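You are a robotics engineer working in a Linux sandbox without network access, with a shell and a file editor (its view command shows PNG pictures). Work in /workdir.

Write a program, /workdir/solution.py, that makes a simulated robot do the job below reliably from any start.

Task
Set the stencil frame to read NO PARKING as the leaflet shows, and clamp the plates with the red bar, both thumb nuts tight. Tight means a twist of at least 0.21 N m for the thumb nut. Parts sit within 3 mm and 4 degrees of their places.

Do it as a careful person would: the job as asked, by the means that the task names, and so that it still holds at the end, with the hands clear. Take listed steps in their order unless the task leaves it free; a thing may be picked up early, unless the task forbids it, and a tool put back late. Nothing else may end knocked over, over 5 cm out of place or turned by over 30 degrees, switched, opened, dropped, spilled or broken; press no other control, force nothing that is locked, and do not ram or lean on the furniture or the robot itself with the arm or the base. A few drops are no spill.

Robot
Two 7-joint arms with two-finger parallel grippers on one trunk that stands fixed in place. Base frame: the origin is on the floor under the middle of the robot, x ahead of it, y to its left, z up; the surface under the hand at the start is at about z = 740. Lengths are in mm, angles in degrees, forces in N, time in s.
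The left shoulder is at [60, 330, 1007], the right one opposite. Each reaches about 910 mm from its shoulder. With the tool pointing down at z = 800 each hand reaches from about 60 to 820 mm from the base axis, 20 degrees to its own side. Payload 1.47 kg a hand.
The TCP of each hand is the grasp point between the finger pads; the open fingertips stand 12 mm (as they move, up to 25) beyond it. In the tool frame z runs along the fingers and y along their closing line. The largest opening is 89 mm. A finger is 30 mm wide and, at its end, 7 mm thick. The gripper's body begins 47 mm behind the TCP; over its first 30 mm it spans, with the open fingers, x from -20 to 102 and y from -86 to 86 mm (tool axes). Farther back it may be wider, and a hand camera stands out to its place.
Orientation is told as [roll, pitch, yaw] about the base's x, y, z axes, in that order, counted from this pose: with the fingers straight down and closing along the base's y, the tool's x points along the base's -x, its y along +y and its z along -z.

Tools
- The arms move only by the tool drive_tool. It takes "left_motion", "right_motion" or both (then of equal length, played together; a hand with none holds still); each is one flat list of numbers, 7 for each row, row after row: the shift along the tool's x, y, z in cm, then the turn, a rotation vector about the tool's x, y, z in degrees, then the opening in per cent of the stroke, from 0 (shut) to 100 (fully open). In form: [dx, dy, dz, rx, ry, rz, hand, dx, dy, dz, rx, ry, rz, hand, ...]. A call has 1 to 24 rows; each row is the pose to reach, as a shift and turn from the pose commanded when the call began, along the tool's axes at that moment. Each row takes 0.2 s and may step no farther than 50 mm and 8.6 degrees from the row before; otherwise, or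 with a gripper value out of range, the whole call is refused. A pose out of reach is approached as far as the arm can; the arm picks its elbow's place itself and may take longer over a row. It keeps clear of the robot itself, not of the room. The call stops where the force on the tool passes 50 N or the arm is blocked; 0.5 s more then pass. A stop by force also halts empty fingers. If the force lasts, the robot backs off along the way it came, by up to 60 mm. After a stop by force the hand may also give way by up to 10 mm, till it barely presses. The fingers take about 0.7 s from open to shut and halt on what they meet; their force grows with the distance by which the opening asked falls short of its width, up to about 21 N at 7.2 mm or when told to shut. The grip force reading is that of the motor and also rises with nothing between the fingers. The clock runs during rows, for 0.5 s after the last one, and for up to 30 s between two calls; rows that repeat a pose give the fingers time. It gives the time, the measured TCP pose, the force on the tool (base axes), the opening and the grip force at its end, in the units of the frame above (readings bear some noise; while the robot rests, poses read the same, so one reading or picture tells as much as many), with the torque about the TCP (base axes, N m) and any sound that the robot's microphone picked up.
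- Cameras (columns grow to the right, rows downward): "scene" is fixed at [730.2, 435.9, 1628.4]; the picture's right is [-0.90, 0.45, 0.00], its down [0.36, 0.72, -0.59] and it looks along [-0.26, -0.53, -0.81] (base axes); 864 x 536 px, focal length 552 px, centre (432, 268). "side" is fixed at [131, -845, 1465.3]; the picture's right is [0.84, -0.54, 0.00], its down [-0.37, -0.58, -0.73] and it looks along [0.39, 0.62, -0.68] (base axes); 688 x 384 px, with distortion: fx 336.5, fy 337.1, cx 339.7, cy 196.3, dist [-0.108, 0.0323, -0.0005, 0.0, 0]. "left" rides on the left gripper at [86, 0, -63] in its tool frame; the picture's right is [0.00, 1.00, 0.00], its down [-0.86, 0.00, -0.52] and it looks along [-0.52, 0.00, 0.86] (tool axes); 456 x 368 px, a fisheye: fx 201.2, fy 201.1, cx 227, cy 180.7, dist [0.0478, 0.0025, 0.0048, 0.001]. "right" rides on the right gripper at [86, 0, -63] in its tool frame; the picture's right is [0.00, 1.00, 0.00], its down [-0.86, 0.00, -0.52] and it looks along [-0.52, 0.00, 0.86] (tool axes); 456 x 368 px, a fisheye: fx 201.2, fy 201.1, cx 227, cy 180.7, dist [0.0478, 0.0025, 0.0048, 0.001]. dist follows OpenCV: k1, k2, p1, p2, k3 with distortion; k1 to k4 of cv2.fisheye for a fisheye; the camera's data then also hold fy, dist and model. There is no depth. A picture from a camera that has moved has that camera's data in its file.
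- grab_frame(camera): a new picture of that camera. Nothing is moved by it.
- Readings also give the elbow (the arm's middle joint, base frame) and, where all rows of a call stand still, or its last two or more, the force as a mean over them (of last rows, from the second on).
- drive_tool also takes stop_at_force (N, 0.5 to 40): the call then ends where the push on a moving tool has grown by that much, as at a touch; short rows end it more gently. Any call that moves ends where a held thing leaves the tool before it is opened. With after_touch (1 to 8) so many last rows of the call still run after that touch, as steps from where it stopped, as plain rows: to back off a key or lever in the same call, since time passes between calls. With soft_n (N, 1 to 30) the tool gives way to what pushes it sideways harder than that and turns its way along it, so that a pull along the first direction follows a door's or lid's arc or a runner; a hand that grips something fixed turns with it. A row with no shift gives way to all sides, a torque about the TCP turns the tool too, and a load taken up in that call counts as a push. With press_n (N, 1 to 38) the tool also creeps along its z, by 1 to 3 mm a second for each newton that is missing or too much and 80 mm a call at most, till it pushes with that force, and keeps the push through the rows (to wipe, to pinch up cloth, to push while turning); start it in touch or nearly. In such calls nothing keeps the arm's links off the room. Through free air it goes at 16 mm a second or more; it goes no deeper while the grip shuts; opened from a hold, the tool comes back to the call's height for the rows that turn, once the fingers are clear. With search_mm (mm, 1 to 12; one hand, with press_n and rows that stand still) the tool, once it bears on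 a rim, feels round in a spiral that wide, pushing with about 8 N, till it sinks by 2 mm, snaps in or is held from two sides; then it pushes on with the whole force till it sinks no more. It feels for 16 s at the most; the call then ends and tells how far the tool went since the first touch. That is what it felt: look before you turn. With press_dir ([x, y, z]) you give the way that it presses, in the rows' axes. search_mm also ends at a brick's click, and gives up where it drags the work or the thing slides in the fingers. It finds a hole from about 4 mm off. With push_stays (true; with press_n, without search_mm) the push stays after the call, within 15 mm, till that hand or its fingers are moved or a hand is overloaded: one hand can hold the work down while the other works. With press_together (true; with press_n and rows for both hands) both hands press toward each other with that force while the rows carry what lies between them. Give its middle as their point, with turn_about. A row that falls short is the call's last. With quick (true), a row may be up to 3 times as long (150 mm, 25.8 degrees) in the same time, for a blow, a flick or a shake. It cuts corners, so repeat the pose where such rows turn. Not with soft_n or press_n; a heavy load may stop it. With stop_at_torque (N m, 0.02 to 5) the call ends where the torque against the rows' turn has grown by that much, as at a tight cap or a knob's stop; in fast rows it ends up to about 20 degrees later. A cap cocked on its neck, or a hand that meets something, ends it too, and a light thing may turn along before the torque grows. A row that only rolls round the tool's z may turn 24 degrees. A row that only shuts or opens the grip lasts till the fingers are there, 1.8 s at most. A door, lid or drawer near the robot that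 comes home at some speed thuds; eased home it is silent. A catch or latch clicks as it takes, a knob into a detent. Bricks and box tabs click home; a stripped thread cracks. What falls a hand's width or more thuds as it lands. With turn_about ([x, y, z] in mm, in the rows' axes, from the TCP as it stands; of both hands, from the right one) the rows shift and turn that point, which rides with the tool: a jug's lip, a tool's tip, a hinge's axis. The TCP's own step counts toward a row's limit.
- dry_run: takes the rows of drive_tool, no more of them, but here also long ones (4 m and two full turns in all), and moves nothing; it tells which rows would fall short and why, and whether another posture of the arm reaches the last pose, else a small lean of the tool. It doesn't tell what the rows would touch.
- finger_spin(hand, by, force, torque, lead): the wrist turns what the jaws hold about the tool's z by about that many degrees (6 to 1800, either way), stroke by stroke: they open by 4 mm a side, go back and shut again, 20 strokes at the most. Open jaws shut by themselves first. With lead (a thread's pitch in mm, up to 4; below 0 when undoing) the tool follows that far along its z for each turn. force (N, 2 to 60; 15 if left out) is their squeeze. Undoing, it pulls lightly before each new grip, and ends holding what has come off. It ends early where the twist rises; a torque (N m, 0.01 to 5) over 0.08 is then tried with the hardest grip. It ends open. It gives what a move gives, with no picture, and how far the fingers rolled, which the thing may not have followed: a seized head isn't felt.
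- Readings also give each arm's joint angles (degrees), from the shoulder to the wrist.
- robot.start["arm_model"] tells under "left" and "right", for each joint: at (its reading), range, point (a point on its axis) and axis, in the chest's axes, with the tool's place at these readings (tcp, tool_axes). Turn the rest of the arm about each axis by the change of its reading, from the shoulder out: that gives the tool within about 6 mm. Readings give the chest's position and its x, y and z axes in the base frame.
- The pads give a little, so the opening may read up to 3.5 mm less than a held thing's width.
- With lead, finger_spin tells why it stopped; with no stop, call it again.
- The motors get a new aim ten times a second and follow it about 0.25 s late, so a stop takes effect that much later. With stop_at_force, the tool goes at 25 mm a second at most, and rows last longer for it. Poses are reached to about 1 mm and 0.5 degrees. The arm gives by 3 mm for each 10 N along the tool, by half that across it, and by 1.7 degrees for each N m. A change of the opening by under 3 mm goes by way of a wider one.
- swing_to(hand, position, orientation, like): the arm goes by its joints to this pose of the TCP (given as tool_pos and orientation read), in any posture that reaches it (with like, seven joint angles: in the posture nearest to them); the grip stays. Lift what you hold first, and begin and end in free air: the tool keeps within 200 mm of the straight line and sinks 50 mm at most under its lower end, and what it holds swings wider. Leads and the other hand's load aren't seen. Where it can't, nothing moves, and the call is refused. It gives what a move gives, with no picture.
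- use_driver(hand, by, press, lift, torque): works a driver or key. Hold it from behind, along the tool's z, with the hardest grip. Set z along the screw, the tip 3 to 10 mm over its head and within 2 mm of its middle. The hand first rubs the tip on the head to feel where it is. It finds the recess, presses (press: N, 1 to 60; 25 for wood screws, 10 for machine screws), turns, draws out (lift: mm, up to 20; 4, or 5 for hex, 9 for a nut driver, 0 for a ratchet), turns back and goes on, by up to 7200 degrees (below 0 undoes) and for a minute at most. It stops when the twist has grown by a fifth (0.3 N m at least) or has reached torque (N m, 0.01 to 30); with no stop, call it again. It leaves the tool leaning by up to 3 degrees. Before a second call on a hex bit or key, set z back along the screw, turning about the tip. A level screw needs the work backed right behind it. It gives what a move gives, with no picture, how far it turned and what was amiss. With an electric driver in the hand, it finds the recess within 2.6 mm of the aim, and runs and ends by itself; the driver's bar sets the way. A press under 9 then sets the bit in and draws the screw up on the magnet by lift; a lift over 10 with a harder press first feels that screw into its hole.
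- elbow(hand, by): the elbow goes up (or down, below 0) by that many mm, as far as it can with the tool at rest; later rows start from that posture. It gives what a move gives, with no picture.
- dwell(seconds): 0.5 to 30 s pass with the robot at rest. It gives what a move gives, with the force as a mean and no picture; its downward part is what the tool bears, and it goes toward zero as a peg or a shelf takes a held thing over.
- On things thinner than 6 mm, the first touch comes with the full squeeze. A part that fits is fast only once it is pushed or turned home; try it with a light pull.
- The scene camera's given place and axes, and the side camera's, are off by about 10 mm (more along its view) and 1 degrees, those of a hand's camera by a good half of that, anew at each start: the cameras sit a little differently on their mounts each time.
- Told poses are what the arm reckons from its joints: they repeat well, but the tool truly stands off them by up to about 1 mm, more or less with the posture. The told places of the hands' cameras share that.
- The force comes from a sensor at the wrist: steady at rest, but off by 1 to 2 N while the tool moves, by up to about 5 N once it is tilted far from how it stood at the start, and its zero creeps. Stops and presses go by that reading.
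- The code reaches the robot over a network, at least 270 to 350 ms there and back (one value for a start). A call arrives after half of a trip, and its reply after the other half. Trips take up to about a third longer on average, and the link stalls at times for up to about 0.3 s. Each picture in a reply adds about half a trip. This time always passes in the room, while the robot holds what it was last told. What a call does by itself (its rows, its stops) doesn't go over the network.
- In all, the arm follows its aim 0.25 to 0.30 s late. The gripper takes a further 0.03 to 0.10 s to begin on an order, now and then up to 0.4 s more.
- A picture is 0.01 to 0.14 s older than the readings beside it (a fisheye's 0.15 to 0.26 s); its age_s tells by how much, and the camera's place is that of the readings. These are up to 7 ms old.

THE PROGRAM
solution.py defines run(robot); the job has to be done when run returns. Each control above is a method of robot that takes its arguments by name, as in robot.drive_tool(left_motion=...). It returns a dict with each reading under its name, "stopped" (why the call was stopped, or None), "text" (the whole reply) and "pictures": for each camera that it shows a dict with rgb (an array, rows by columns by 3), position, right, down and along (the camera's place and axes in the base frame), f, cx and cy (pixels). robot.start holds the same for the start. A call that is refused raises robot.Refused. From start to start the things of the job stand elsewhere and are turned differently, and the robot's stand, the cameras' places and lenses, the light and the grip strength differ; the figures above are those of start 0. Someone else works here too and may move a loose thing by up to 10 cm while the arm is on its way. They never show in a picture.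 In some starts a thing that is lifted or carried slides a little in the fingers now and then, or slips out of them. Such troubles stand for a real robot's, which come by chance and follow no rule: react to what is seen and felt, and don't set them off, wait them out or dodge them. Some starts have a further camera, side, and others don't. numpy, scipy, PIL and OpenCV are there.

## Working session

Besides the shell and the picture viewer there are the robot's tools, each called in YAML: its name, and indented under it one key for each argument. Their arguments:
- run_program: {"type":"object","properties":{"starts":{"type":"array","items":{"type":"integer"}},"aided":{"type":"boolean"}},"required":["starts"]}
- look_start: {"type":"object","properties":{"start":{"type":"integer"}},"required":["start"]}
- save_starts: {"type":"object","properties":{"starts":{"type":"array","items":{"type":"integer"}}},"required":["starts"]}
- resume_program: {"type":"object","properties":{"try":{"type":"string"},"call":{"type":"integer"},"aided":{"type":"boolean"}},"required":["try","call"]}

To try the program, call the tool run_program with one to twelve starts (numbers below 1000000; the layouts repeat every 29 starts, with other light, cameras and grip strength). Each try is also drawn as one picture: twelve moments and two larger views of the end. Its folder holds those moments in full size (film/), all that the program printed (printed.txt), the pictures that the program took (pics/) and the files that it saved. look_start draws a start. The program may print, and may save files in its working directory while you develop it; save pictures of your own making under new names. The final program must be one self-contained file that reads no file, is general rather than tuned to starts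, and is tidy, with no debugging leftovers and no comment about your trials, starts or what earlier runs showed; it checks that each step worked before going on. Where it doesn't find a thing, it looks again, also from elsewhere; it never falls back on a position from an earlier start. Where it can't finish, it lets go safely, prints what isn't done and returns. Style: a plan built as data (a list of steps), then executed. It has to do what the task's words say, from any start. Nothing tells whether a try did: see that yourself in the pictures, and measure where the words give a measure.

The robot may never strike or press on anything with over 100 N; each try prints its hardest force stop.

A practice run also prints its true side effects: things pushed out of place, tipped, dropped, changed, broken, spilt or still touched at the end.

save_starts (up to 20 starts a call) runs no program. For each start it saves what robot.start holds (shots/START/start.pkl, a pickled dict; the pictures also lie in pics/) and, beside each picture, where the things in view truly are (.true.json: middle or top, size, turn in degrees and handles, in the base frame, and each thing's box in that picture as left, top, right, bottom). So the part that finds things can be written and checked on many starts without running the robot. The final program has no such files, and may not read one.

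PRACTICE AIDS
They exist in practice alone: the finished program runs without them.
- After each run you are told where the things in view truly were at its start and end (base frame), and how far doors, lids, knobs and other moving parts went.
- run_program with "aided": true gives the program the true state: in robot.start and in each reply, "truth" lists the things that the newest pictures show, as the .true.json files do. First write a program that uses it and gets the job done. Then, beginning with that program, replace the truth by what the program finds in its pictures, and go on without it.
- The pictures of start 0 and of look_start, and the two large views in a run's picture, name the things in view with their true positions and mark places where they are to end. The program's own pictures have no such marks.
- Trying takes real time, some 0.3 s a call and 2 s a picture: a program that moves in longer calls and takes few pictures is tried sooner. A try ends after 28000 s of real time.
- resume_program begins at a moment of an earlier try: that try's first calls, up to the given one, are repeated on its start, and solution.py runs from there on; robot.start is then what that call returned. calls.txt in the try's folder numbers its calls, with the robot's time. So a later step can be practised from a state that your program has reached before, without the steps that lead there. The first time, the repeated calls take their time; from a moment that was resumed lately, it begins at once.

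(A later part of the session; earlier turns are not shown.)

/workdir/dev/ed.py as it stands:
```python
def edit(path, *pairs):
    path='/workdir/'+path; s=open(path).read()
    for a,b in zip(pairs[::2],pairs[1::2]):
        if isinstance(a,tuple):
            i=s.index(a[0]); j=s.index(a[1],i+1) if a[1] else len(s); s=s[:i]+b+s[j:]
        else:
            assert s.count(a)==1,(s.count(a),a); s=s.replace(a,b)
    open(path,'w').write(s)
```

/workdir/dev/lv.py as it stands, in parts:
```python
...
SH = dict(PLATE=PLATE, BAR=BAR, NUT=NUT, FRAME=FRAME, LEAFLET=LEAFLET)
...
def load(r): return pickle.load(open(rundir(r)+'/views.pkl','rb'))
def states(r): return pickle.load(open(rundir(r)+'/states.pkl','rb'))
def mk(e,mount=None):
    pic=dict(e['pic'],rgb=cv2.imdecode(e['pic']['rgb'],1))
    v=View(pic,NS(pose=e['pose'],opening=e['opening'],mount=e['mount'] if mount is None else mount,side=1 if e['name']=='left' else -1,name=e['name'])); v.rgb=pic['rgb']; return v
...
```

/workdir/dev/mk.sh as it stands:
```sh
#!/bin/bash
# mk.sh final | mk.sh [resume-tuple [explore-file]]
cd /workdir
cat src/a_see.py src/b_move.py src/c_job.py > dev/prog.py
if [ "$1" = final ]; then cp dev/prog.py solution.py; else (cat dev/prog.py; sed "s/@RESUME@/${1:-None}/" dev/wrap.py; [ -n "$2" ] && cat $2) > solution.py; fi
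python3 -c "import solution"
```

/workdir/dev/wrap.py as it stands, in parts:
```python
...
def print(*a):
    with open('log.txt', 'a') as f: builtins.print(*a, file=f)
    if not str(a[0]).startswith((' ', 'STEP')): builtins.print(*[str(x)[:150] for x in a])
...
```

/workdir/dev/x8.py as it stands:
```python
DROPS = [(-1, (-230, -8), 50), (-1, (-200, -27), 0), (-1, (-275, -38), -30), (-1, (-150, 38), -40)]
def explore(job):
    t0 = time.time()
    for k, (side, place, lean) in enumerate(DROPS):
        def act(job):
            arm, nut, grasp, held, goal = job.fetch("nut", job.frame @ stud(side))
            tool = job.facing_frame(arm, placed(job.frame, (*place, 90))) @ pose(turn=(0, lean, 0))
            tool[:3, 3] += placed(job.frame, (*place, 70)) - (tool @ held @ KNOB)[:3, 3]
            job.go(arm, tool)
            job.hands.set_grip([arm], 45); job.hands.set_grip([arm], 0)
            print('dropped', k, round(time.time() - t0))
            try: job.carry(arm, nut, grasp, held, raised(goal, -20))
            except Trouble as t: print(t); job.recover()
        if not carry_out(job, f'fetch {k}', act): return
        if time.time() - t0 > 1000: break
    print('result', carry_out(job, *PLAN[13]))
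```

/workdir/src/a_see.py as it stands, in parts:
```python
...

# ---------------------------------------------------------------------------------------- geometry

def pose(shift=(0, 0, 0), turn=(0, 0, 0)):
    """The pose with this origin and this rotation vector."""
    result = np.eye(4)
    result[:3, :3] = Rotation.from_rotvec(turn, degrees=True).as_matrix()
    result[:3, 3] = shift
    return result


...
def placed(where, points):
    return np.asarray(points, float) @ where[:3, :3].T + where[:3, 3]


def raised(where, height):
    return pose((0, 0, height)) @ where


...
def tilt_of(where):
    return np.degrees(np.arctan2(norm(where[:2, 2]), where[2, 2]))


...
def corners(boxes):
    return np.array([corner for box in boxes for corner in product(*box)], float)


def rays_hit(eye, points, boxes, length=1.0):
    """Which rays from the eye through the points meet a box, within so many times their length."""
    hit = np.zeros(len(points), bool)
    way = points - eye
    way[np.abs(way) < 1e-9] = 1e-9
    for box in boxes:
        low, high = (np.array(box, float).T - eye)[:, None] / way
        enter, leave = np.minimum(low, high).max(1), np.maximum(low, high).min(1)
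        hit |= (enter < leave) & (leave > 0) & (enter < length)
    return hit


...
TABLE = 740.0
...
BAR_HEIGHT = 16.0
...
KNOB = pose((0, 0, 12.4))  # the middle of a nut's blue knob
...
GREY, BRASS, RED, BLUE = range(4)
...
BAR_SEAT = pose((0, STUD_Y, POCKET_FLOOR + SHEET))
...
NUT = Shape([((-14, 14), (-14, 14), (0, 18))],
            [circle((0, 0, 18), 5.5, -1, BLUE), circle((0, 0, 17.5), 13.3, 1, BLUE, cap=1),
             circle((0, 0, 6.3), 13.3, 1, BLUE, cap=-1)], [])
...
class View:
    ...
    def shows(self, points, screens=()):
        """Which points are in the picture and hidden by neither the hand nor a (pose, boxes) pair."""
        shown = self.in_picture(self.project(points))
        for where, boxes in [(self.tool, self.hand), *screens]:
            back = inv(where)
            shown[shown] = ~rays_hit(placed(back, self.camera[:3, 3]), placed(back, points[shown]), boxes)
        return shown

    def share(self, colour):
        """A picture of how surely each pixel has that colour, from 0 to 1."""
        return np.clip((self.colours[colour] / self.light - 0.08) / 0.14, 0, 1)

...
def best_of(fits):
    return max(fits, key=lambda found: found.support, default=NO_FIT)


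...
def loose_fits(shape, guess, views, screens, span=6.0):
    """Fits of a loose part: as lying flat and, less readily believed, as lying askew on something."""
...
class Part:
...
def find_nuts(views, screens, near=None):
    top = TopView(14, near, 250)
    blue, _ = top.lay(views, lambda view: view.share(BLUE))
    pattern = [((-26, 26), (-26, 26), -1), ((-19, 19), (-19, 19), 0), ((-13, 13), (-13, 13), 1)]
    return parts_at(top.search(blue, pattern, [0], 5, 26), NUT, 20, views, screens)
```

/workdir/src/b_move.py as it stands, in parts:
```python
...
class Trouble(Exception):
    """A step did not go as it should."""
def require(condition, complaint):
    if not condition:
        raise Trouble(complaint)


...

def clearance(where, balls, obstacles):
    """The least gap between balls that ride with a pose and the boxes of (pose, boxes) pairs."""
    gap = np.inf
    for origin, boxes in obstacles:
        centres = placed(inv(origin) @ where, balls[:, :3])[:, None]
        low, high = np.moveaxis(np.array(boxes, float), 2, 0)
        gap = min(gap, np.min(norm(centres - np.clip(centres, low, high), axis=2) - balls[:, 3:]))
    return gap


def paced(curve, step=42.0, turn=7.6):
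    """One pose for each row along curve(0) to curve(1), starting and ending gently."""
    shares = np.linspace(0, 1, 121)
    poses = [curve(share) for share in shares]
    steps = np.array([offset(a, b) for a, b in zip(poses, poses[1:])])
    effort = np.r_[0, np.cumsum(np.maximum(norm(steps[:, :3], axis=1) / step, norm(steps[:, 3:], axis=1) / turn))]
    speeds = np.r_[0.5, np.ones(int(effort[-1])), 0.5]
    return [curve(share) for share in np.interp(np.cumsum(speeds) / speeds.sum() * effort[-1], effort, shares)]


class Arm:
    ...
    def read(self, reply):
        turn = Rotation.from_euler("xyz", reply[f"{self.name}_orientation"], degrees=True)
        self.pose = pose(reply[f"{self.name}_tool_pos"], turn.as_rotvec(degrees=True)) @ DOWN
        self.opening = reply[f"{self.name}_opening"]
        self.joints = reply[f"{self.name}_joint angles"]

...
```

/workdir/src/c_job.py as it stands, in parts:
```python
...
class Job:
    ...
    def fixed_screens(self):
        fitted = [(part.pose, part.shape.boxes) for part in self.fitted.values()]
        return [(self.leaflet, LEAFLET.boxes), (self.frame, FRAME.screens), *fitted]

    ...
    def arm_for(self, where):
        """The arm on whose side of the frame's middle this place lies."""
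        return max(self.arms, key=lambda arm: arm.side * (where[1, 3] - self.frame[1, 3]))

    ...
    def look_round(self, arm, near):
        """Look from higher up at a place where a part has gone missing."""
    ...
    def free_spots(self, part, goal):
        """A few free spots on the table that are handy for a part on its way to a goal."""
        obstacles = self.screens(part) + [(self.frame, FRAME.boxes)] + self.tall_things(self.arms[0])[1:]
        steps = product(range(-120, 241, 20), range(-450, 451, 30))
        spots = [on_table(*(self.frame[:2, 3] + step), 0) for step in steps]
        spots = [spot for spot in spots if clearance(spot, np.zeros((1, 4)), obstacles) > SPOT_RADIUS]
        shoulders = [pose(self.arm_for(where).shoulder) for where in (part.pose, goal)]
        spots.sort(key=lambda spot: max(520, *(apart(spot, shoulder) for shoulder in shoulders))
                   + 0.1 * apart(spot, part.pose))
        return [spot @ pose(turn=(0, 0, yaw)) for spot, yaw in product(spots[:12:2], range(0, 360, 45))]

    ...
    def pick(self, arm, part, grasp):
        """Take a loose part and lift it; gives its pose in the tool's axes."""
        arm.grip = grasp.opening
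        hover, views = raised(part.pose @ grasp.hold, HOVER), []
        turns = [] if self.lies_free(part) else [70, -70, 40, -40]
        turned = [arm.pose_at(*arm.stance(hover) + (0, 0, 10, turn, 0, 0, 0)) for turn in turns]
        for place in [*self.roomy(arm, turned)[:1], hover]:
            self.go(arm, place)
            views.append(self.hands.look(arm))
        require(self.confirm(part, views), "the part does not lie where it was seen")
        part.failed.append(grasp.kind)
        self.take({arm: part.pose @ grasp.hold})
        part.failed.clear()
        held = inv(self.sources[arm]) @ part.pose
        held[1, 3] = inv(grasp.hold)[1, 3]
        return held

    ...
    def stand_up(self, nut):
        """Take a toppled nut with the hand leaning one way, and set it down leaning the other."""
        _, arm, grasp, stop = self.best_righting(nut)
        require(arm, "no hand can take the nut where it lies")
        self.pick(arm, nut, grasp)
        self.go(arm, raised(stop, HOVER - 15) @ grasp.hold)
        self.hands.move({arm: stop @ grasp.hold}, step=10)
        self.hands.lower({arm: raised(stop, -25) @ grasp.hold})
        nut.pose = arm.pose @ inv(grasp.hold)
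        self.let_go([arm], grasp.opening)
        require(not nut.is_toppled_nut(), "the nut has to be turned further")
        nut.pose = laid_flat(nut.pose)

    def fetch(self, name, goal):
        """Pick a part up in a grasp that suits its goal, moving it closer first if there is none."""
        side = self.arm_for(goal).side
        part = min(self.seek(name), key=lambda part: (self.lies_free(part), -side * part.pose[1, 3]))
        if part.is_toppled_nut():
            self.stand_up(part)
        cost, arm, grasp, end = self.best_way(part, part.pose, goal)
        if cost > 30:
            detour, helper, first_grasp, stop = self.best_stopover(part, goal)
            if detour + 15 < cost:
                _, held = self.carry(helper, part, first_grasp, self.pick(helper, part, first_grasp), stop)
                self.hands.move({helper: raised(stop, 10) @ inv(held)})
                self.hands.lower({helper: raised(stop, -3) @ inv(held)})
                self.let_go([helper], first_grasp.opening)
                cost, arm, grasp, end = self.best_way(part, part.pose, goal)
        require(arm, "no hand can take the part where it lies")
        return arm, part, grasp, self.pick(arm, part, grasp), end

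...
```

```bash
cd /workdir; sed -n '/^dropped/,$p' runs/042_*/log.txt | grep -v "fit NUT 0.[0-4]\|miss " | cut -c1-180 | head -90; sed -n 330,651p src/a_see.py
```

```text
dropped 0 69
  c237 t505.1 drive go>travel>follow l [522.0, 246.8, 831.4] [-0.3, 0.1, 175.1] F[-0.5, 0.1, -0.9] T[-0.01, -0.09, 0.01] o0.0/21.5 q[  46   52  -62   92 -131  -67  149] 
  c238 view 4 left carry
the part is no longer in the fingers
  c239 t517.0 drive go>travel>unwind l [521.8, 246.8, 999.9] [-0.3, 0.2, 175.2] F[-0.6, 0.1, -0.7] T[-0.02, -0.11, 0.0] o42.1/0.0 q[  46   46  -71   74 -138  -88  156] 
  c240 t522.8 swing travel>unwind>swing l [400.1, 330.0, 999.9] [-0.1, 0.1, 119.9] F[-0.4, 0.4, -0.7] T[-0.06, -0.06, 0.0] o42.1/0.0 q[  1 -27  -1 137   0  70 -60] 
  c241 t527.3 drive go>travel>follow l [521.9, 246.4, 824.5] [-0.1, 0.0, -114.8] F[-0.6, 0.1, -0.6] T[-0.02, -0.1, 0.0] o42.1/0.0 q[ -1  12  11 127  -4  41  78] 
  c242 view 5 left pick
  c243 t530.9 drive go>travel>follow l [522.4, 246.9, 815.2] [-0.1, 0.1, 175.1] F[-0.7, 0.2, -0.9] T[-0.02, -0.11, 0.01] o42.1/0.1 q[ -8  14  19 128  -7  39  11] 
  c244 view 6 left pick
  c245 t533.1 drive go>travel>follow l [522.5, 247.1, 909.8] [-0.1, 0.1, 175.1] F[-0.4, 0.3, -0.8] T[-0.05, -0.07, 0.01] o88.9/0.1 q[ -9   4  20 122  -2  54   7] 
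  c246 view 7 left look_round
fetch 1: the part does not lie where it was seen
  c247 t538.1 drive go>travel>follow l [385.4, -289.8, 815.3] [0.2, 0.0, 120.0] F[-0.3, 0.3, -0.9] T[-0.03, -0.06, 0.01] o42.1/0.0 q[ 48  62  29  52 -27  71  13] 
  c248 view 8 left pick
   fit NUT 0.95 d[-0.42  0.77 -0.   -0.    0.    0.  ] at[ 385.58 -289.23  740.     -0.      0.     -0.  ]
  c249 t541.9 drive pick>take>lower l [385.2, -289.1, 770.0] [0.3, 0.0, 120.0] F[-0.5, 0.3, -0.8] T[-0.04, -0.08, 0.0] o42.1/0.1 q[ 48  65  28  54 -28  66  13] 
  c250 t543.4 drive pick>take>set_grip l [385.2, -289.3, 770.5] [0.3, 0.1, 120.0] F[-0.7, 0.3, -0.6] T[-0.04, -0.11, 0.01] o28.1/27.6 q[ 48  65  28  54 -28  66  13] 
  c251 t545.0 drive lift>move>follow l [384.4, -289.5, 815.6] [0.0, -0.2, 120.0] F[-0.4, 0.4, -1.1] T[-0.04, -0.08, 0.01] o28.1/27.7 q[ 49  62  29  52 -26  72  12] 
  c252 t546.3 elbow go>travel>unwind l [384.6, -289.6, 815.8] [0.1, -0.1, 120.0] F[-1.0, -0.1, -0.9] T[0.01, -0.14, 0.01] o28.1/28.0 q[ 52  60  21  53 -19  70  10] 
   TEXT left hand out of reach, approached as far as the arm can: row 1
  c253 t549.9 drive go>travel>follow l [527.3, 175.9, 829.2] [-0.1, -0.1, 171.8] F[-0.7, 0.1, -0.8] T[0.0, -0.12, 0.01] o28.1/28.2 q[ 10  16   9 122  -4  43  13] 
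  c254 t551.3 drive act>set_grip l [527.4, 175.9, 829.1] [-0.2, -0.1, 171.8] F[-0.8, 0.1, -0.6] T[-0.02, -0.13, 0.01] o44.6/0.0 q[ 10  16   9 122  -4  43  13] 
  c255 t553.0 drive act>set_grip l [527.4, 175.9, 829.1] [-0.2, -0.1, 171.8] F[-1.0, 0.2, -0.6] T[-0.01, -0.15, 0.01] o0.0/21.1 q[ 10  16   9 122  -4  43  13] 
dropped 1 118
  c256 t554.5 drive go>travel>follow l [522.6, 246.9, 831.4] [0.4, 0.2, 174.7] F[-0.9, 0.2, -0.5] T[-0.02, -0.14, 0.01] o0.0/20.9 q[  4  11   6 128  -1  41   6] 
  c257 view 9 left carry
the part is no longer in the fingers
  c258 t566.7 drive go>travel>follow l [523.0, 246.9, 825.8] [0.1, -0.1, -115.2] F[-0.4, 0.3, -0.8] T[-0.04, -0.06, 0.0] o42.1/0.0 q[ 12  12  -1 127   1  40  74] 
  c259 view 10 left pick
  c260 t570.3 drive go>travel>follow l [523.3, 246.3, 815.3] [0.0, -0.1, 174.6] F[-0.5, 0.0, -0.3] T[0.0, -0.08, 0.01] o42.1/0.1 q[  4  14   7 128  -2  39   7] 
  c261 view 11 left pick
  c262 t572.6 drive go>travel>follow l [522.9, 246.4, 910.7] [0.0, -0.1, 174.8] F[-0.3, 0.2, -0.8] T[-0.03, -0.04, 0.01] o88.9/0.0 q[  3   4   7 122  -1  54   5] 
  c263 view 12 left look_round
fetch 2: the part does not lie where it was seen
  c264 t577.9 drive go>travel>follow l [680.7, 395.2, 940.0] [-0.1, 0.0, 40.8] F[-0.8, 0.4, -0.9] T[-0.04, -0.14, 0.01] o88.9/0.0 q[ -17   33   15   78   -9   71 -140] 
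  c265 view 13 left seek
  c266 t581.9 drive go>travel>follow l [579.7, 34.6, 939.6] [0.0, 0.0, 5.4] F[-0.5, 0.3, -0.6] T[-0.03, -0.09, 0.0] o88.9/0.1 q[   7   29   30   86  -15   69 -136] 
  c267 view 14 left seek
  c268 t589.4 drive go>travel>follow l [589.4, 287.9, 939.6] [0.0, 0.2, -176.0] F[-0.6, 0.2, -1.2] T[-0.02, -0.11, 0.01] o88.9/0.0 q[  5  13   0 106   0  61   8] 
  c269 t592.9 drive go>travel>follow l [550.4, 405.3, 940.5] [0.3, 0.1, -81.4] F[-1.1, 0.0, -0.9] T[0.01, -0.17, 0.01] o88.9/0.0 q[  3   6 -12 114   2  59  89] 
  c270 view 15 left seek
  c271 t599.1 drive go>travel>follow l [489.7, 274.8, 940.3] [-0.1, 0.1, 172.5] F[-0.3, 0.1, -0.9] T[-0.01, -0.05, 0.02] o88.9/0.0 q[ 10  -5  -3 127   0  58   0] 
  c272 view 16 left seek
  c273 t604.7 drive go>travel>follow r [679.5, -444.2, 939.1] [0.0, 0.1, -45.4] F[-0.1, 0.1, 0.3] T[-0.02, -0.01, -0.01] o88.9/0.1 q[  -7   34   -5   75    3   71 -147] 
  c274 view 17 right seek
  c275 t608.7 drive park>travel>follow l [389.5, 487.6, 909.5] [0.0, 0.1, 145.7] F[-0.7, 0.2, -0.1] T[-0.01, -0.1, 0.0] o88.9/0.1 q[ -2 -17 -23 143  -8  53 -53] 
  c276 t611.8 drive go>travel>follow r [579.2, -84.7, 940.7] [0.1, -0.1, -9.4] F[0.3, -0.2, 0.4] T[0.02, 0.05, -0.01] o88.9/0.1 q[  18   21    9   94   -3   65 -143] 
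  c277 view 18 right seek
  c278 t619.8 drive go>travel>follow r [590.8, -328.7, 939.9] [-0.2, -0.1, 175.8] F[0.4, 0.2, 0.2] T[-0.04, 0.05, -0.01] o88.9/0.0 q[ 16  14 -18 105   5  62   1] 
  c279 t623.4 drive go>travel>follow r [549.3, -455.5, 940.6] [0.0, 0.0, 75.7] F[0.2, 0.1, 0.4] T[-0.02, 0.03, 0.0] o88.9/0.1 q[ 19  10 -35 112   6  61  85] 
  c280 view 19 right seek
  c281 t629.5 drive go>travel>follow r [489.6, -324.5, 940.4] [0.2, 0.1, -179.3] F[0.3, 0.0, 0.3] T[0.0, 0.04, -0.01] o88.9/0.1 q[ 25  -6 -24 128  -3  58   3] 
  c282 view 20 right seek
  c283 t635.8 drive go>travel>follow l [570.6, 244.1, 999.5] [0.1, 0.0, 25.5] F[-0.2, 0.6, -1.0] T[-0.07, -0.05, 0.01] o88.9/0.1 q[  19    8  -10  102    1   70 -146] 
  c284 view 21 left seek
  c285 t640.0 drive park>travel>follow r [389.6, -512.4, 909.7] [0.0, -0.2, -149.0] F[0.2, 0.4, 0.5] T[-0.06, 0.04, 0.0] o88.9/0.0 q[ 17 -19 -44 141 -16  54 -47] 
  c286 t642.3 drive go>travel>follow l [560.3, 44.9, 929.9] [-0.1, -0.1, 50.5] F[-0.5, 0.8, -1.2] T[-0.11, -0.09, 0.01] o88.9/0.0 q[  35   22   -6   94    3   64 -102] 
  c287 view 22 left seek
  c288 t648.6 drive go>travel>follow l [540.0, 215.0, 880.0] [0.2, -0.1, 166.5] F[-0.5, 0.1, -1.0] T[-0.02, -0.07, 0.01] o88.9/0.0 q[ 36  11 -23 119   6  51  -4] 
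  c289 view 23 left seek
  c290 t654.7 drive go>travel>follow l [559.9, 355.1, 930.2] [0.1, -0.3, -87.0] F[-0.5, 0.5, -0.9] T[-0.07, -0.08, 0.01] o88.9/0.1 q[ 37  10 -42 114   8  59  84] 
  c291 view 24 left seek
  c292 t661.4 drive go>travel>follow r [570.0, -294.4, 1000.3] [-0.1, 0.0, -31.0] F[0.7, 0.0, 0.1] T[-0.01, 0.09, 0.0] o88.9/0.1 q[  38    8  -37  103    5   70 -149] 
  c293 view 25 right seek
  c294 t667.0 drive go>travel>follow r [560.0, -94.7, 929.7] [-0.1, 0.0, -54.6] F[0.3, -0.5, 0.3] T[0.06, 0.04, -0.01] o88.9/0.1 q[  55   21  -35  100   13   63 -109] 
  c295 view 26 right seek
  c296 t674.5 drive go>travel>follow r [539.8, -265.2, 880.2] [-0.1, 0.0, -172.4] F[0.6, -0.1, 0.2] T[-0.01, 0.08, -0.01] o88.9/0.1 q[ 64  17 -60 121  18  52 -13] 
  c297 view 27 right seek
  c298 t682.1 drive go>travel>follow r [559.8, -405.3, 930.2] [-0.3, 0.0, 81.5] F[0.0, 0.1, 0.0] T[-0.03, -0.01, -0.01] o88.9/0.1 q[ 60  32 -80 111  35  67  65] 
  c299 view 28 right seek
fetch 2: the part is nowhere to be seen
  c300 t691.7 drive go>travel>follow l [651.5, 383.6, 937.7] [0.1, -0.2, 96.9] F[-1.2, 0.0, -0.5] T[-0.01, -0.19, 0.01] o88.9/0.1 q[  9  26 -18  88   8  67 -93] 
  c301 t694.1 drive go>travel>follow l [680.0, 395.2, 939.2] [0.1, 0.0, 40.9] F[-0.6, 0.1, -0.8] T[0.0, -0.1, -0.01] o88.9/0.0 q[   0   32   -8   78    4   71 -148] 
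  c302 view 29 left seek
  c303 t698.1 drive go>travel>follow l [580.3, 35.0, 940.7] [0.1, 0.0, 5.3] F[-0.9, 0.2, -0.8] T[-0.01, -0.13, 0.0] o88.9/0.2 q[  25   26    6   86   -3   68 -143] 
  c304 view 30 left seek
  c305 t705.5 drive go>travel>follow l [589.8, 287.7, 940.2] [0.3, 0.2, -176.0] F[-0.6, 0.2, -0.7] T[-0.02, -0.11, 0.0] o88.9/0.0 q[ 26  14 -24 105   7  62   4] 
  c306 t709.0 drive go>travel>follow l [549.7, 405.0, 940.2] [0.1, 0.0, -81.0] F[-1.0, 0.0, -0.7] T[0.01, -0.16, 0.01] o88.9/0.1 q[ 31   8 -42 114   6  60  86] 
  c307 view 31 left seek
  c308 t715.0 drive go>travel>follow l [489.6, 274.4, 939.7] [-0.2, 0.0, 172.5] F[-0.9, 0.1, -0.9] T[-0.02, -0.13, 0.01] o88.9/0.0 q[ 37  -6 -29 127  -4  58   3] 
  c309 view 32 left seek
fetch 2: no hand can take the nut where it lies
fetch 2: no hand can take the nut where it lies
fetch 2: no hand can take the nut where it lies
fetch 2: no hand can take the nut where it lies
fetch 2: no hand can take the nut where it lies
fetch 2: no hand can take the nut where it lies
fetch 2: no hand can take the nut where it lies
fetch 2: no hand can take the nut where it lies
        reach = np.maximum(span * scale, 2.0)
        steps = np.arange(-np.ceil(reach.max()) - 2.5, np.ceil(reach.max()) + 2.6, 0.25)
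        profile = np.zeros((len(point), len(steps)))
        for which in np.unique(colour):
            rows = colour == which
            for beside in (-1.5, -0.5, 0.5, 1.5):
                grid = (pixel + beside * along)[rows, None] + steps[:, None] * normal[rows, None]
                profile[rows] += sample(self.colours[int(which)], grid) / 4

        slope = -gaussian_filter1d(profile, 2.5, axis=1, order=1)
        peaks = (slope >= np.roll(slope, 1, 1)) & (slope >= np.roll(slope, -1, 1)) & (np.abs(steps) <= reach)
        rows = np.arange(len(point))
        best = 9 + np.argmax((peaks * slope * (1 - 0.4 * np.abs(steps) / reach))[:, 9:-9], axis=1)
        before, at, after = (slope[rows, best + k] for k in (-1, 0, 1))
        miss = steps[best] + 0.125 * (before - after) / np.minimum(before - 2 * at + after, -1e-6)
        inner, outer = profile[rows, best - 8], profile[rows, best + 8]
        found = peaks[rows, best] & (inner - outer > np.maximum(9, np.where(colour == GREY, 0.12, 0.4) * inner))
        return scale * np.c_[across, np.radians(np.cross(point, across))], miss, found


def sample(image, pixels):
    return cv2.remap(image, pixels.astype(np.float32), None, cv2.INTER_LINEAR, borderMode=cv2.BORDER_REPLICATE)


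@dataclass
class Fit:
    pose: np.ndarray
    support: float  # the share of the edge points in view that lie on an edge in the picture
    in_view: int = 0

    def evidence(self):
        """How many more edge points speak for the pose than against it."""
        return (2 * self.support - 1) * self.in_view


NO_FIT = Fit(np.eye(4), 0.0)


def reaches_from(span):
    """How far from the model edges are sought, round by round."""
    return span, span, span / 2, span / 4, 1.0, 1.0


def best_step(matches, reach, strayed, slack):
    """The step that best brings the matched points onto their edges, and the share that it does."""
    motion, miss, found = (np.concatenate(column) for column in zip(*matches))
    motion, miss, step = motion[found], miss[found], np.zeros(len(slack))
    if found.sum() < 12:
        return step, 0.0
    firmness, scale = 1 / np.square(slack), norm(motion[:, :3], axis=1)
    for narrowing in (1, 2, 3, 5, 8):
        tolerance = np.maximum(0.3, scale * reach / narrowing)
        weighted = motion.T * 6 / (1 + ((miss - motion @ step) / tolerance) ** 2) ** 2
        step = np.linalg.solve(weighted @ motion + np.diag(firmness), weighted @ miss - firmness * strayed)
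    return step, np.sum(np.abs(miss - motion @ step) < 0.4 + 0.6 * scale) / len(found)


def fit(shape, guess, views, slack, span=6.0, screens=()):
    """Move the shape from the guessed pose till its edges lie on those in the pictures."""
    where = guess
    for reach in reaches_from(span):
        matches = [view.match_edges(shape, where, reach, screens) for view in views]
        step, support = best_step(matches, reach, offset(guess, where), slack)
        if not support:
            return Fit(guess, 0.0)
        where = where @ pose(step[:3], step[3:])
    return Fit(where, support, sum(len(found) for _, _, found in matches))


def best_of(fits):
    return max(fits, key=lambda found: found.support, default=NO_FIT)


class TopView:
    """A level grid in front of the robot, on which pictures are laid and searched for patterns."""
    CELL = 3.0

    def __init__(self, height, near=None, radius=0):
        low, high = ((120, -900), (1080, 900)) if near is None else (near[:2, 3] - radius, near[:2, 3] + radius)
        x, y = np.meshgrid(*(np.arange(a, b, self.CELL) for a, b in zip(low, high)))
        self.points = np.dstack([x, y, np.full_like(x, TABLE + height)])

    def lay(self, views, image_of, screens=()):
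        """The mean of what the views show of each cell; steep, close views count most."""
        total, weights = np.zeros((2, *self.points.shape[:2]), np.float32)
        coarse = self.points[1::3, 1::3]
        for view in views:
            sight = view.camera[:3, 3] - coarse
            weight = view.shows(coarse.reshape(-1, 3), screens).reshape(coarse.shape[:2]) * unit(sight)[..., 2] ** 6
            weight = cv2.resize(weight, total.shape[::-1], interpolation=cv2.INTER_NEAREST)
            total += weight * sample(image_of(view), view.project(self.points))
            weights += weight
        return total / np.maximum(weights, 1e-9), weights > 0.003

    def search(self, image, pattern, yaws, count, spacing):
        """The poses at which the image is most like the pattern, best first.

        The pattern is painted from rectangles (x range, y range, 1 for high or -1 for low)."""
        half = int(max(np.hypot(np.abs(xs).max(), np.abs(ys).max()) for xs, ys, _ in pattern) / self.CELL) + 1
        cells = self.CELL * np.dstack(np.meshgrid(*[np.arange(-half, half + 1)] * 2))
        score, best_yaw = np.full(image.shape, -1, np.float32), np.zeros(image.shape)
        for yaw in yaws:
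            x, y = np.moveaxis(cells @ pose(turn=(0, 0, yaw))[:2, :2], 2, 0)
            paint = np.zeros(x.shape, np.float32)
            for xs, ys, value in pattern:
                paint[(x > xs[0]) & (x < xs[1]) & (y > ys[0]) & (y < ys[1])] = value
            paint /= np.where(paint > 0, np.sum(paint > 0), np.sum(paint < 0))
            match = cv2.filter2D(image.astype(np.float32), -1, paint, borderType=cv2.BORDER_CONSTANT)
            best_yaw[match > score] = yaw
            score = np.maximum(score, match)
        places = []
        while len(places) < count and score.max() > 0.12:
            cell = np.unravel_index(score.argmax(), score.shape)
            places.append(on_table(*self.points[cell][:2], best_yaw[cell]))
            score[norm(self.points - self.points[cell], axis=2) < spacing] = -1
        return places


def find_frame(view, slack, near=None, fitted=(), screens=()):
    """The frame: light metal round ten dark windows, with the studs' rail the wider one."""
    top, shape = TopView(POCKET_FLOOR, near, 420), assembly(fitted)
    grey, shown = top.lay([view], lambda v: 40 * np.log(cv2.blur(v.colours[GREY], (2, 2)) + 10))
    ground = cv2.medianBlur(np.where(shown, grey, np.percentile(grey[shown], 40)).astype(np.uint8), 71)
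    pattern = [((-304, 304), (-66, 66), -1), ((-289, 289), (-52, 52), 1)]
    for index in range(len(TEXT)):
        x = pocket(index)[0, 3]
        pattern.append(((x - 23, x + 23), (-45, 45), -1) if index in fitted else ((x - 20, x + 20), (-24, 36), -1))
    yaws = np.arange(0, 180, 2) if near is None else yaw_of(near) + np.arange(-20, 21, 2)
    metal = shown * np.clip((grey - ground) / 16, 0, 1)
    guesses = [guess for half_turn in ((0, 180) if near is None else (0,))
               for guess in top.search(metal, pattern, yaws + half_turn, 3, 30)]
    rough = max((fit(shape, guess, [view], slack, span, screens) for guess in guesses for span in (4, 10)),
                key=Fit.evidence, default=NO_FIT)
    shifted = [rough.pose @ pose((shift, 0, 0)) for shift in POCKET_PITCH * np.arange(-2.4, 2.5, 0.2)]
    return max((fit(shape, guess, [view], slack, 5, screens) for guess in shifted), key=Fit.evidence)


def find_leaflet(views):
    """The leaflet: a white sheet that rises from the dark table."""
    top = TopView(0)
    grey, shown = top.lay(views, lambda view: view.colours[GREY])
    white = shown * (np.clip(grey / np.percentile(grey[shown], 35) - 1.2, 0, 1) - 0.5)
    pattern = [((-250, 250), (-30, 20), -1), ((-210, 210), (0, 40), 1)]
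    guesses = top.search(white, pattern, np.arange(-135, -44, 3), 6, 60)
    return best_of(fit(LEAFLET, guess @ pose((0, 0, 2), (LEAFLET_SLOPE, 0, 0)), views, (20, 20, 20, 2, 5, 5), 15)
                   for guess in guesses)


def stencil(letter):
    """The letter's cut-out as a picture over LETTER_GRID."""
    fine = np.zeros(8 * np.array(LETTER_GRID.shape[:2]), np.uint8)
    for stroke in STROKES[letter]:
        cv2.polylines(fine, [np.int32((stroke - LETTER_GRID[0, 0, :2]) * 4 + 4)], False, 255, 25)
    return cv2.GaussianBlur(fine, (0, 0), 4)[4::8, 4::8].ravel() / 255


LETTER_GRID = np.dstack(np.meshgrid(np.arange(-19.0, 20, 2), np.arange(-37.0, 38, 2), SHEET))
STENCILS = {letter: stencil(letter) for letter in STROKES}


def read_letter(where, views, screens):
    """The letter cut into the plate at this pose, and how like its stencil it looks, up to 1."""
    points = placed(where, LETTER_GRID).reshape(-1, 3)
    total, weights = np.zeros((2, len(points)))
    for view in views:
        sight = view.camera[:3, 3] - where[:3, 3]
        sharpness = (max(0.0, sight @ where[:3, 2]) * 1e4 / norm(sight) ** 3) ** 2
        weight = sharpness * view.shows(points, [(where, PLATE_BOXES[1:]), *screens])
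        if weight.any():
            brass = sample(view.colours[BRASS], view.project(points)[None])[0]
            total += weight * np.clip(1 - brass / max(5.0, np.percentile(brass[weight > 0], 70)), 0, 1)
            weights += weight
    shown = weights > 0
    if shown.mean() < 0.6:
        return None, 0.0
    cut = total[shown] / weights[shown]
    x, y, _ = LETTER_GRID.reshape(-1, 3)[shown].T / 30
    shading = np.column_stack([x ** i * y ** j for i in range(3) for j in range(4 - i)])
    columns = np.column_stack([cut] + [cutout[shown] for cutout in STENCILS.values()])
    cut, *cutouts = (columns - shading @ np.linalg.lstsq(shading, columns, rcond=None)[0]).T
    likeness = dict(zip(STENCILS, unit(np.array(cutouts)) @ unit(cut)))
    likeness[" "] = 1 - 7 * np.abs(cut).mean()
    return max(likeness.items(), key=lambda item: item[1])


def pocket_shows(letter, goal, views, screens):
    """Whether the plate with this letter lies at this pose, and not shifted onto a divider or a rim."""
    guesses = [goal @ pose((0, 4 * side, 3 * abs(side)), (4 * side, 0, 0)) for side in (0, 1, -1)]
    found = best_of(fit(PLATE, guess, views, SEATED, 3, screens) for guess in guesses)
    return (found.support > 0.68 and np.all(np.abs(offset(goal, found.pose)[:2]) < (1.9, 2.3))
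            and read_letter(found.pose, views, screens)[0] == letter)


def loose_fits(shape, guess, views, screens, span=6.0):
    """Fits of a loose part: as lying flat and, less readily believed, as lying askew on something."""
    height = guess[2, 3] - TABLE
    flat = fit(shape, raised(laid_flat(guess), height * (height > 3)), views, LYING, span, screens)
    askew = [best_of(fit(shape, start, views, ANYHOW, reach, screens) for reach in (2.5, 5, 9))
             for start in (guess, flat.pose) if flat.support < 0.93]
    return [flat] + [Fit(found.pose, found.support - 0.1) for found in askew
                     if -3 < placed(found.pose, corners(shape.boxes))[:, 2].min() - TABLE < 26]


def knob_picture(where, eye, points):
    """How blue a nut at this pose looks from the eye through a grid of points."""
    back = inv(where)
    eye, way = placed(back, eye), (points - eye) @ back[:3, :3].T + 1e-9
    nearest = -(way[..., :2] @ eye[:2]) / np.square(way[..., :2]).sum(-1)

    def disc(radius, *faces):
        reach = np.clip(nearest, *np.sort([(face - eye[2]) / way[..., 2] for face in faces], axis=0))
        return np.clip(0.5 + radius - norm(eye[:2] + reach[..., None] * way[..., :2], axis=-1), 0, 1)

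    brass = disc(5.4, 18, 18) if eye[2] > 7 else disc(8, 0, 7)
    return cv2.GaussianBlur(disc(14, 6.6, 18.2) * (1 - brass), (0, 0), 1)


def match_knob(guess, views, screens):
    """The nut that lies about here, in whatever attitude its blue patch in the pictures calls for."""
    middle, patches = (guess @ KNOB)[:3, 3], []
    for view in views:
        eye = view.camera[:3, 3]
        points = middle + np.dstack(np.mgrid[-36:37, -36:37]) @ np.linalg.svd([middle - eye])[2][1:]
        blue = sample(view.colours[BLUE] / view.light, view.project(points))
        blue = cv2.GaussianBlur(np.clip(3 * blue / max(0.25, np.percentile(blue, 97)) - 1.2, 0, 1), (0, 0), 1)
        shown = view.shows(points.reshape(-1, 3), screens).reshape(blue.shape)
        patches.append((eye, points, shown, blue[shown]))
    seen = np.concatenate([blue for *_, blue in patches])
    if seen.sum() < 150:
        return NO_FIT

    def posed(values):
        turn = Rotation.align_vectors(values[3:], guess[:3, 2])[0] * Rotation.from_matrix(guess[:3, :3])
        return pose(middle + values[:3], turn.as_rotvec(degrees=True)) @ inv(KNOB)

    def misses(values):
        where = posed(values)
        drawn = np.concatenate([knob_picture(where, eye, points)[shown] for eye, points, shown, _ in patches])
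        return np.r_[drawn - seen, values[2] / 8, norm(values[3:]) - 20]

    axes = [axis for axis in product((-1, 0, 1), repeat=3) if np.count_nonzero(axis) % 2]
    best = min((least_squares(misses, np.r_[0, 0, 0, 20 * unit(axis)], ftol=1e-3, max_nfev=25) for axis in axes),
               key=lambda result: result.cost)
    return Fit(posed(best.x), 1 - np.abs(best.fun[:-2]).sum() / seen.sum())


@dataclass(eq=False)
class Part:
    name: str  # a plate's letter, "bar" or "nut"
    shape: Shape
    pose: np.ndarray
    failed: list = field(default_factory=list)  # the kinds of grasp that did not get it from where it lies

    def is_toppled_nut(self):
        return self.shape is NUT and tilt_of(self.pose) > TOPPLED


def identify_plate(guess, views, screens):
    """The plate that lies about here, either way round, or None."""
    readings = []
    for half_turn in (0, 180):
        for found in loose_fits(PLATE, guess @ pose(turn=(0, 0, half_turn)), views, screens):
            letter, likeness = read_letter(found.pose, views, screens)
            if found.support > 0.55 and likeness > 0.65:
                readings.append((found.support + likeness, Part(letter, PLATE, found.pose)))
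    return max(readings, key=lambda reading: reading[0], default=(0, None))[1]


def identify_nut(guess, views, screens):
    """The nut that stands or lies about here, or None."""
    upright = best_of(loose_fits(NUT, guess, views, screens))
    toppled = match_knob(guess, views, screens) if upright.support < 0.7 else NO_FIT
    found = toppled if toppled.support > 0.65 and tilt_of(toppled.pose) > TOPPLED else upright
    return Part("nut", NUT, found.pose) if found.support > 0.6 else None


def identify_bar(guess, views, screens):
    found = best_of(loose_fits(BAR, guess, views, screens))
    return Part("bar", BAR, found.pose) if found.support > 0.55 else None


IDENTIFY = {PLATE: identify_plate, NUT: identify_nut, BAR: identify_bar}


def closest(views, shape, where, screens):
    """The three views that show a part at this pose from closest by."""
    showing = [view for view in views if view.shows(placed(where, corners(shape.boxes)), screens).mean() > 0.5]
    return sorted(showing, key=lambda view: norm(view.camera[:3, 3] - where[:3, 3]))[:3]


def parts_at(guesses, shape, spacing, views, screens):
    """The parts of this shape that are found about these poses, each of them once."""
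    parts = []
    for guess in guesses:
        readings = (IDENTIFY[shape](guess, [view], screens) for view in closest(views, shape, guess, screens))
        part = next(filter(None, readings), None)
        if part and all(apart(part.pose, other.pose) > spacing for other in parts):
            parts.append(part)
    return parts


def find_plates(views, screens, near=None):
    top = TopView(SHEET, near, 250)
    brass, _ = top.lay(views, lambda view: view.share(BRASS), screens)
    pattern = [((-32, 32), (-54, 54), -1), ((-23.5, 23.5), (-45, 45), 1), ((-15, 15), (-30, 30), 0)]
    return parts_at(top.search(brass, pattern, range(0, 180, 6), 20, 44), PLATE, 35, views, screens)


def find_bar(views, screens):
    top = TopView(BAR_HEIGHT - 3)
    red, _ = top.lay(views, lambda view: view.share(RED))
    pattern = [((-330, 330), (-25, 25), -1), ((-286, 286), (-11, 11), 1)]
    found = best_of(found for guess in top.search(red, pattern, np.arange(0, 180, 1.5), 1, 50)
                    for found in loose_fits(BAR, guess, views, screens, 12))
    return [Part("bar", BAR, found.pose)] if found.support > 0.3 else []


def find_nuts(views, screens, near=None):
    top = TopView(14, near, 250)
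    blue, _ = top.lay(views, lambda view: view.share(BLUE))
    pattern = [((-26, 26), (-26, 26), -1), ((-19, 19), (-19, 19), 0), ((-13, 13), (-13, 13), 1)]
    return parts_at(top.search(blue, pattern, [0], 5, 26), NUT, 20, views, screens)
```

```bash
cd /workdir/dev; python3 lv.py 042 7 11 12 23 14 32
```

```text
(no output)
```

View /workdir/v/a.png

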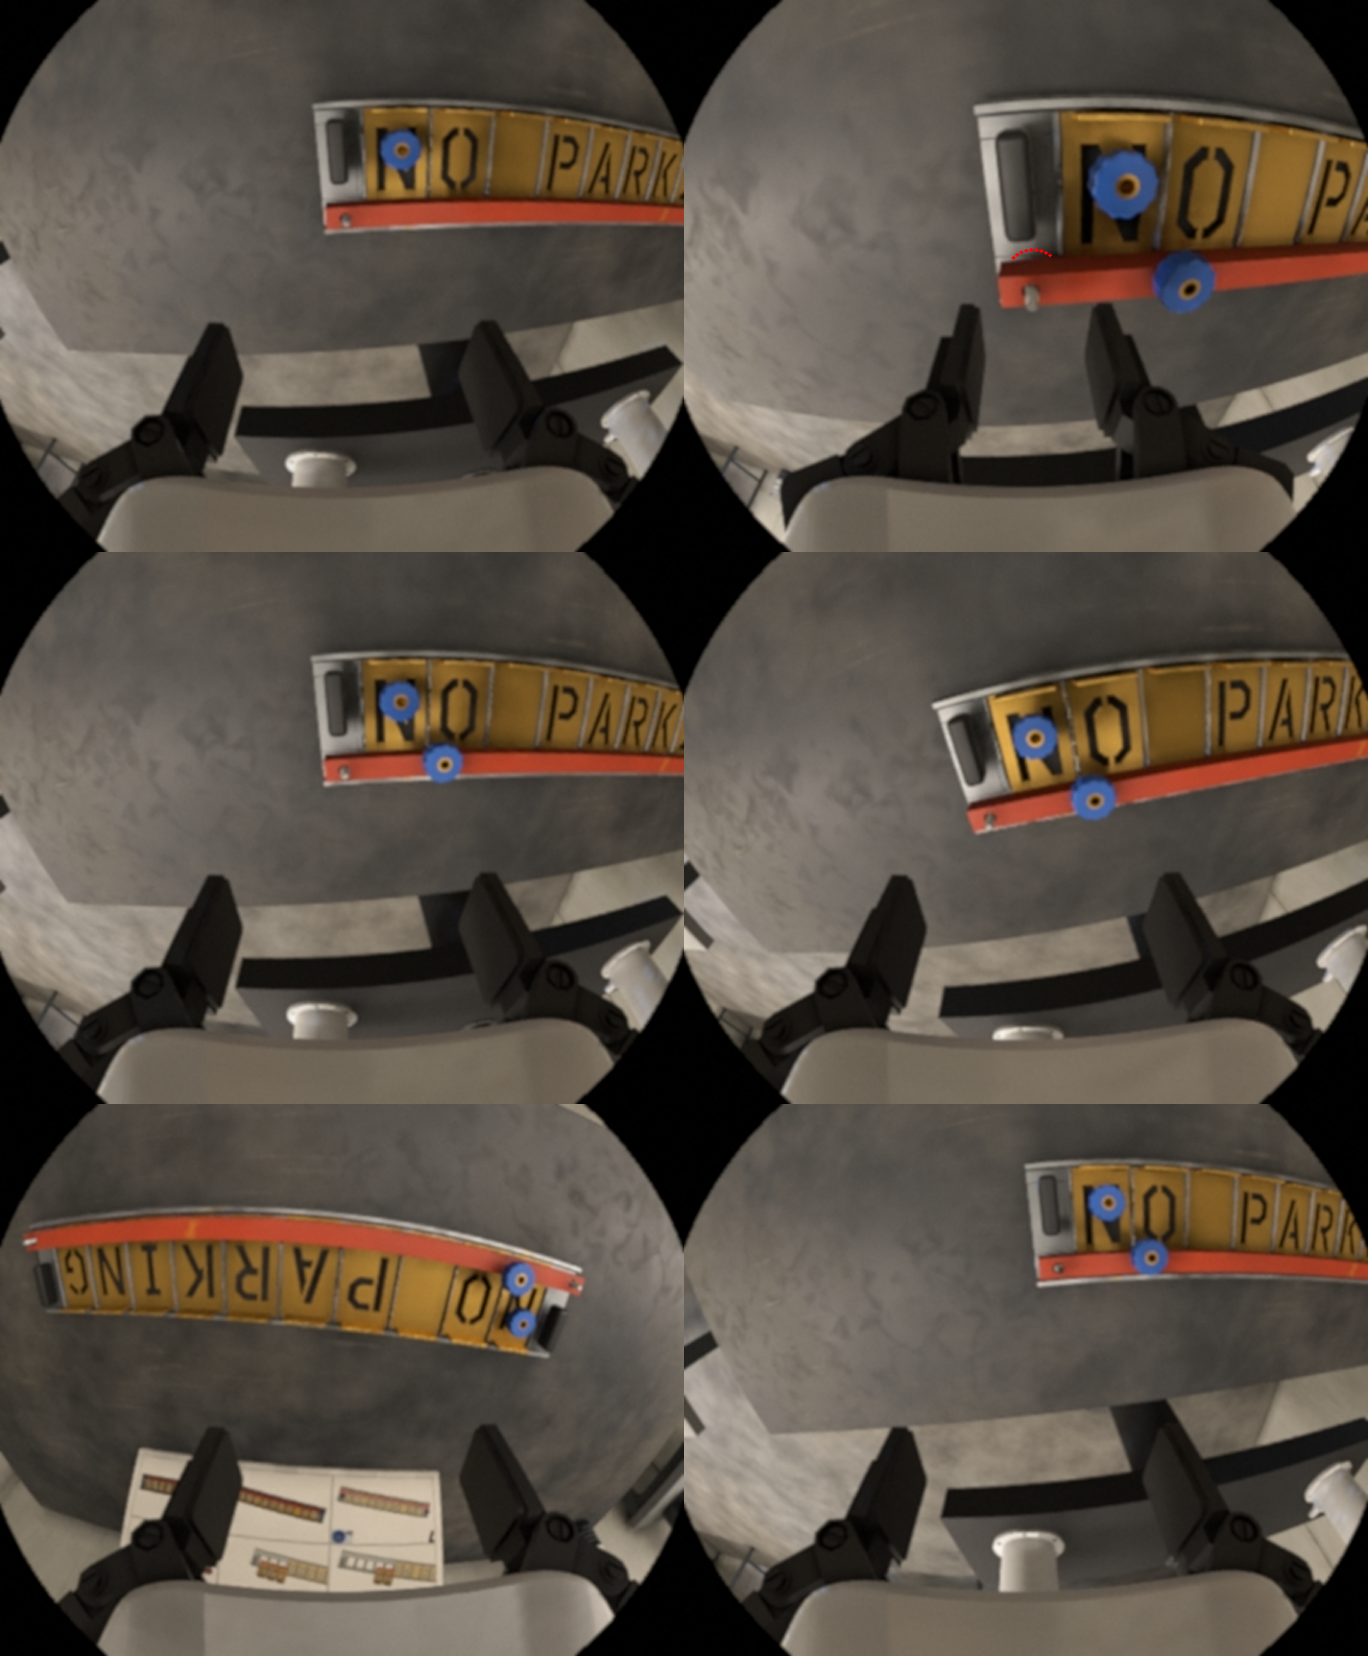

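```bash
cd /workdir/dev; python3 - <<'E'
from ed import edit
edit('src/a_see.py',
"""    showing = [view for view in views if view.shows(placed(where, corners(shape.boxes)), screens).mean() > 0.5]
""","""    marks = placed(raised(where, 23 if shape is NUT else 0), corners(shape.boxes))  # a nut may stand on the bar
    showing = [view for view in views if view.shows(marks, screens).mean() > 0.5]
""",
"""view.share(BLUE), screens)""","""view.share(BLUE))""")
E
cd ..; dev/mk.sh; cd dev; cat > t60.py <<'E'
from lv import *
import time
start=pickle.load(open('/workdir/shots/0/start.pkl','rb'))
def job_of(s):
    job=Job(NS(start=start)); P=lambda t: Part(t[0],SH[t[1]],t[2])
    job.frame,job.leaflet,job.fitted=s['frame'],s['leaflet'],{k:P(t) for k,t in s['fitted'].items()}
    return job
if __name__=='__main__':
    job=job_of(states('038_start381920')[14]); L=load('042'); sc=job.fixed_screens()
    for ids in [[i] for i in (7,10,11,12,13,14,15,16,21,22,23,24,32)]+[[13,14],[13,14,15],[13,14,15,16]]:
        t=time.time(); r=find_nuts([mk(L[i]) for i in ids],sc)
        print(ids,[(*(p.pose@KNOB)[:3,3].round().astype(int).tolist(),round(tilt_of(p.pose))) for p in r],f'{time.time()-t:.1f}s')
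E
python3 t60.py
```

```text
[7] [] 0.1s
[10] [] 0.1s
[11] [(511, 164, 757, 133)] 3.0s
[12] [] 0.1s
[13] [] 0.1s
[14] [] 0.1s
[15] [] 0.1s
[16] [] 0.1s
[21] [] 0.1s
[22] [] 0.1s
[23] [] 0.1s
[24] [] 0.1s
[32] [] 0.1s
[13, 14] [] 0.1s
[13, 14, 15] [] 0.2s
[13, 14, 15, 16] [] 0.3sTraceback (most recent call last):
  File "<stdin>", line 2, in <module>
  File "/workdir/dev/ed.py", line 7, in edit
    assert s.count(a)==1,(s.count(a),a); s=s.replace(a,b)
           ^^^^^^^^^^^^^
AssertionError: (0, 'view.share(BLUE), screens)')
```

```bash
cd /workdir/dev; python3 - <<'E'
from ed import edit
edit('src/a_see.py',
"""    showing = [view for view in views if view.shows(placed(where, corners(shape.boxes)), screens).mean() > 0.5]
""","""    marks = placed(raised(where, 23 if shape is NUT else 0), corners(shape.boxes))  # a nut may stand on the bar
    showing = [view for view in views if view.shows(marks, screens).mean() > 0.5]
""")
E
cd ..; dev/mk.sh; cd dev; python3 t60.py
```

```text
[7] [(572, 205, 764, 11)] 0.2s
[10] [(571, 206, 762, 4)] 0.2s
[11] [(572, 206, 764, 4), (510, 164, 756, 133)] 4.6s
[12] [(571, 204, 762, 9), (523, 171, 764, 41)] 2.1s
[13] [] 0.1s
[14] [(575, 211, 752, 0), (529, 183, 767, 4)] 0.3s
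[15] [(530, 150, 752, 119), (573, 196, 752, 0)] 2.6s
[16] [(527, 174, 773, 4), (572, 201, 752, 0)] 0.3s
[21] [(574, 204, 752, 0)] 4.0s
[22] [(574, 211, 752, 0), (531, 197, 753, 7)] 3.0s
[23] [(571, 205, 758, 3)] 1.9s
[24] [(572, 196, 752, 0), (528, 172, 772, 9)] 0.3s
[32] [(528, 175, 775, 2), (571, 201, 752, 0)] 0.3s
[13, 14] [(575, 211, 752, 0), (529, 183, 767, 4)] 0.3s
[13, 14, 15] [(575, 211, 752, 0), (529, 183, 767, 4)] 0.4s
[13, 14, 15, 16] [(572, 201, 752, 0), (527, 174, 773, 4)] 0.4s
```

```bash
cd /workdir/dev; python3 - <<'E'
from ed import edit
edit('src/a_see.py',
'''    """The nut that stands or lies about here, or None."""
    upright = best_of(loose_fits(NUT, guess, views, screens))
''','''    """The nut that stands or lies about here, be it on the table, the plates or the bar, or None."""
    foot = pose((guess @ KNOB)[:3, 3]) @ inv(KNOB)
    sight = (views[0].camera - foot @ KNOB)[:3, 3]
    perches = [pose(sight * (TABLE + BAR_SEAT[2, 3] + rise - foot[2, 3]) / sight[2]) @ foot for rise in (0, BAR_HEIGHT)]
    guesses = [guess] + [perch for perch in perches if clearance(perch, POINT, screens) < 8]
    upright = best_of(found for guess in guesses for found in loose_fits(NUT, guess, views, screens))
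''',
'''def rays_hit(''','''def clearance(where, balls, obstacles):
    """The least gap between balls (x, y, z, radius) that ride with a pose and the boxes of (pose, boxes) pairs."""
    gap = np.inf
    for origin, boxes in obstacles:
        centres = placed(inv(origin) @ where, balls[:, :3])[:, None]
        low, high = np.moveaxis(np.array(boxes, float), 2, 0)
        gap = min(gap, np.min(norm(centres - np.clip(centres, low, high), axis=2) - balls[:, 3:]))
    return gap


def rays_hit(''',
'''# ---------------------------------------------------------------------------------------- geometry

''','''# ---------------------------------------------------------------------------------------- geometry

POINT = np.zeros((1, 4))  # a ball of no size at a pose's origin


''')
s=open('/workdir/src/b_move.py').read(); a=s.index('def clearance'); b=s.index('def paced'); open('/workdir/src/b_move.py','w').write(s[:a]+s[b:])
edit('src/c_job.py',"np.zeros((1, 4))","POINT",
'''        require(arm, "no hand can take the nut where it lies")
''','',
'''        require(arm, "no hand can take the part where it lies")
''','',
'''gives its pose in the tool's axes."""
        arm.grip = grasp.opening
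''','''gives its pose in the tool's axes."""
        if arm is None:
            self.loose.remove(part)
            self.look_round(self.arm_for(part.pose), part.pose)
            raise Trouble("no hand can take the part where it was seen")
        arm.grip = grasp.opening
''')
E
cd ..; dev/mk.sh "('038_start381920',14)" dev/x8.py; cd dev; python3 t60.py
```

```text
[7] [(572, 205, 764, 11)] 0.3s
[10] [(572, 203, 759, 0)] 0.3s
[11] [(572, 206, 764, 4), (527, 175, 775, 0)] 3.8s
[12] [(571, 204, 762, 9), (528, 175, 775, 0)] 0.5s
[13] [] 0.1s
[14] [(575, 211, 752, 0), (529, 177, 775, 0)] 0.5s
[15] [(528, 175, 775, 0), (571, 203, 759, 0)] 0.6s
[16] [(528, 175, 775, 0), (572, 201, 752, 0)] 0.5s
[21] [(572, 205, 759, 0), (530, 174, 759, 0)] 2.8s
[22] [(572, 205, 759, 0), (529, 177, 775, 0)] 3.4s
[23] [(528, 176, 775, 0), (571, 204, 759, 0)] 0.5s
[24] [(571, 203, 759, 0), (529, 175, 775, 0)] 0.6s
[32] [(528, 175, 775, 0), (571, 201, 752, 0)] 0.6s
[13, 14] [(575, 211, 752, 0), (529, 177, 775, 0)] 0.6s
[13, 14, 15] [(575, 211, 752, 0), (529, 177, 775, 0)] 0.7s
[13, 14, 15, 16] [(572, 201, 752, 0), (528, 175, 775, 0)] 0.7s
```

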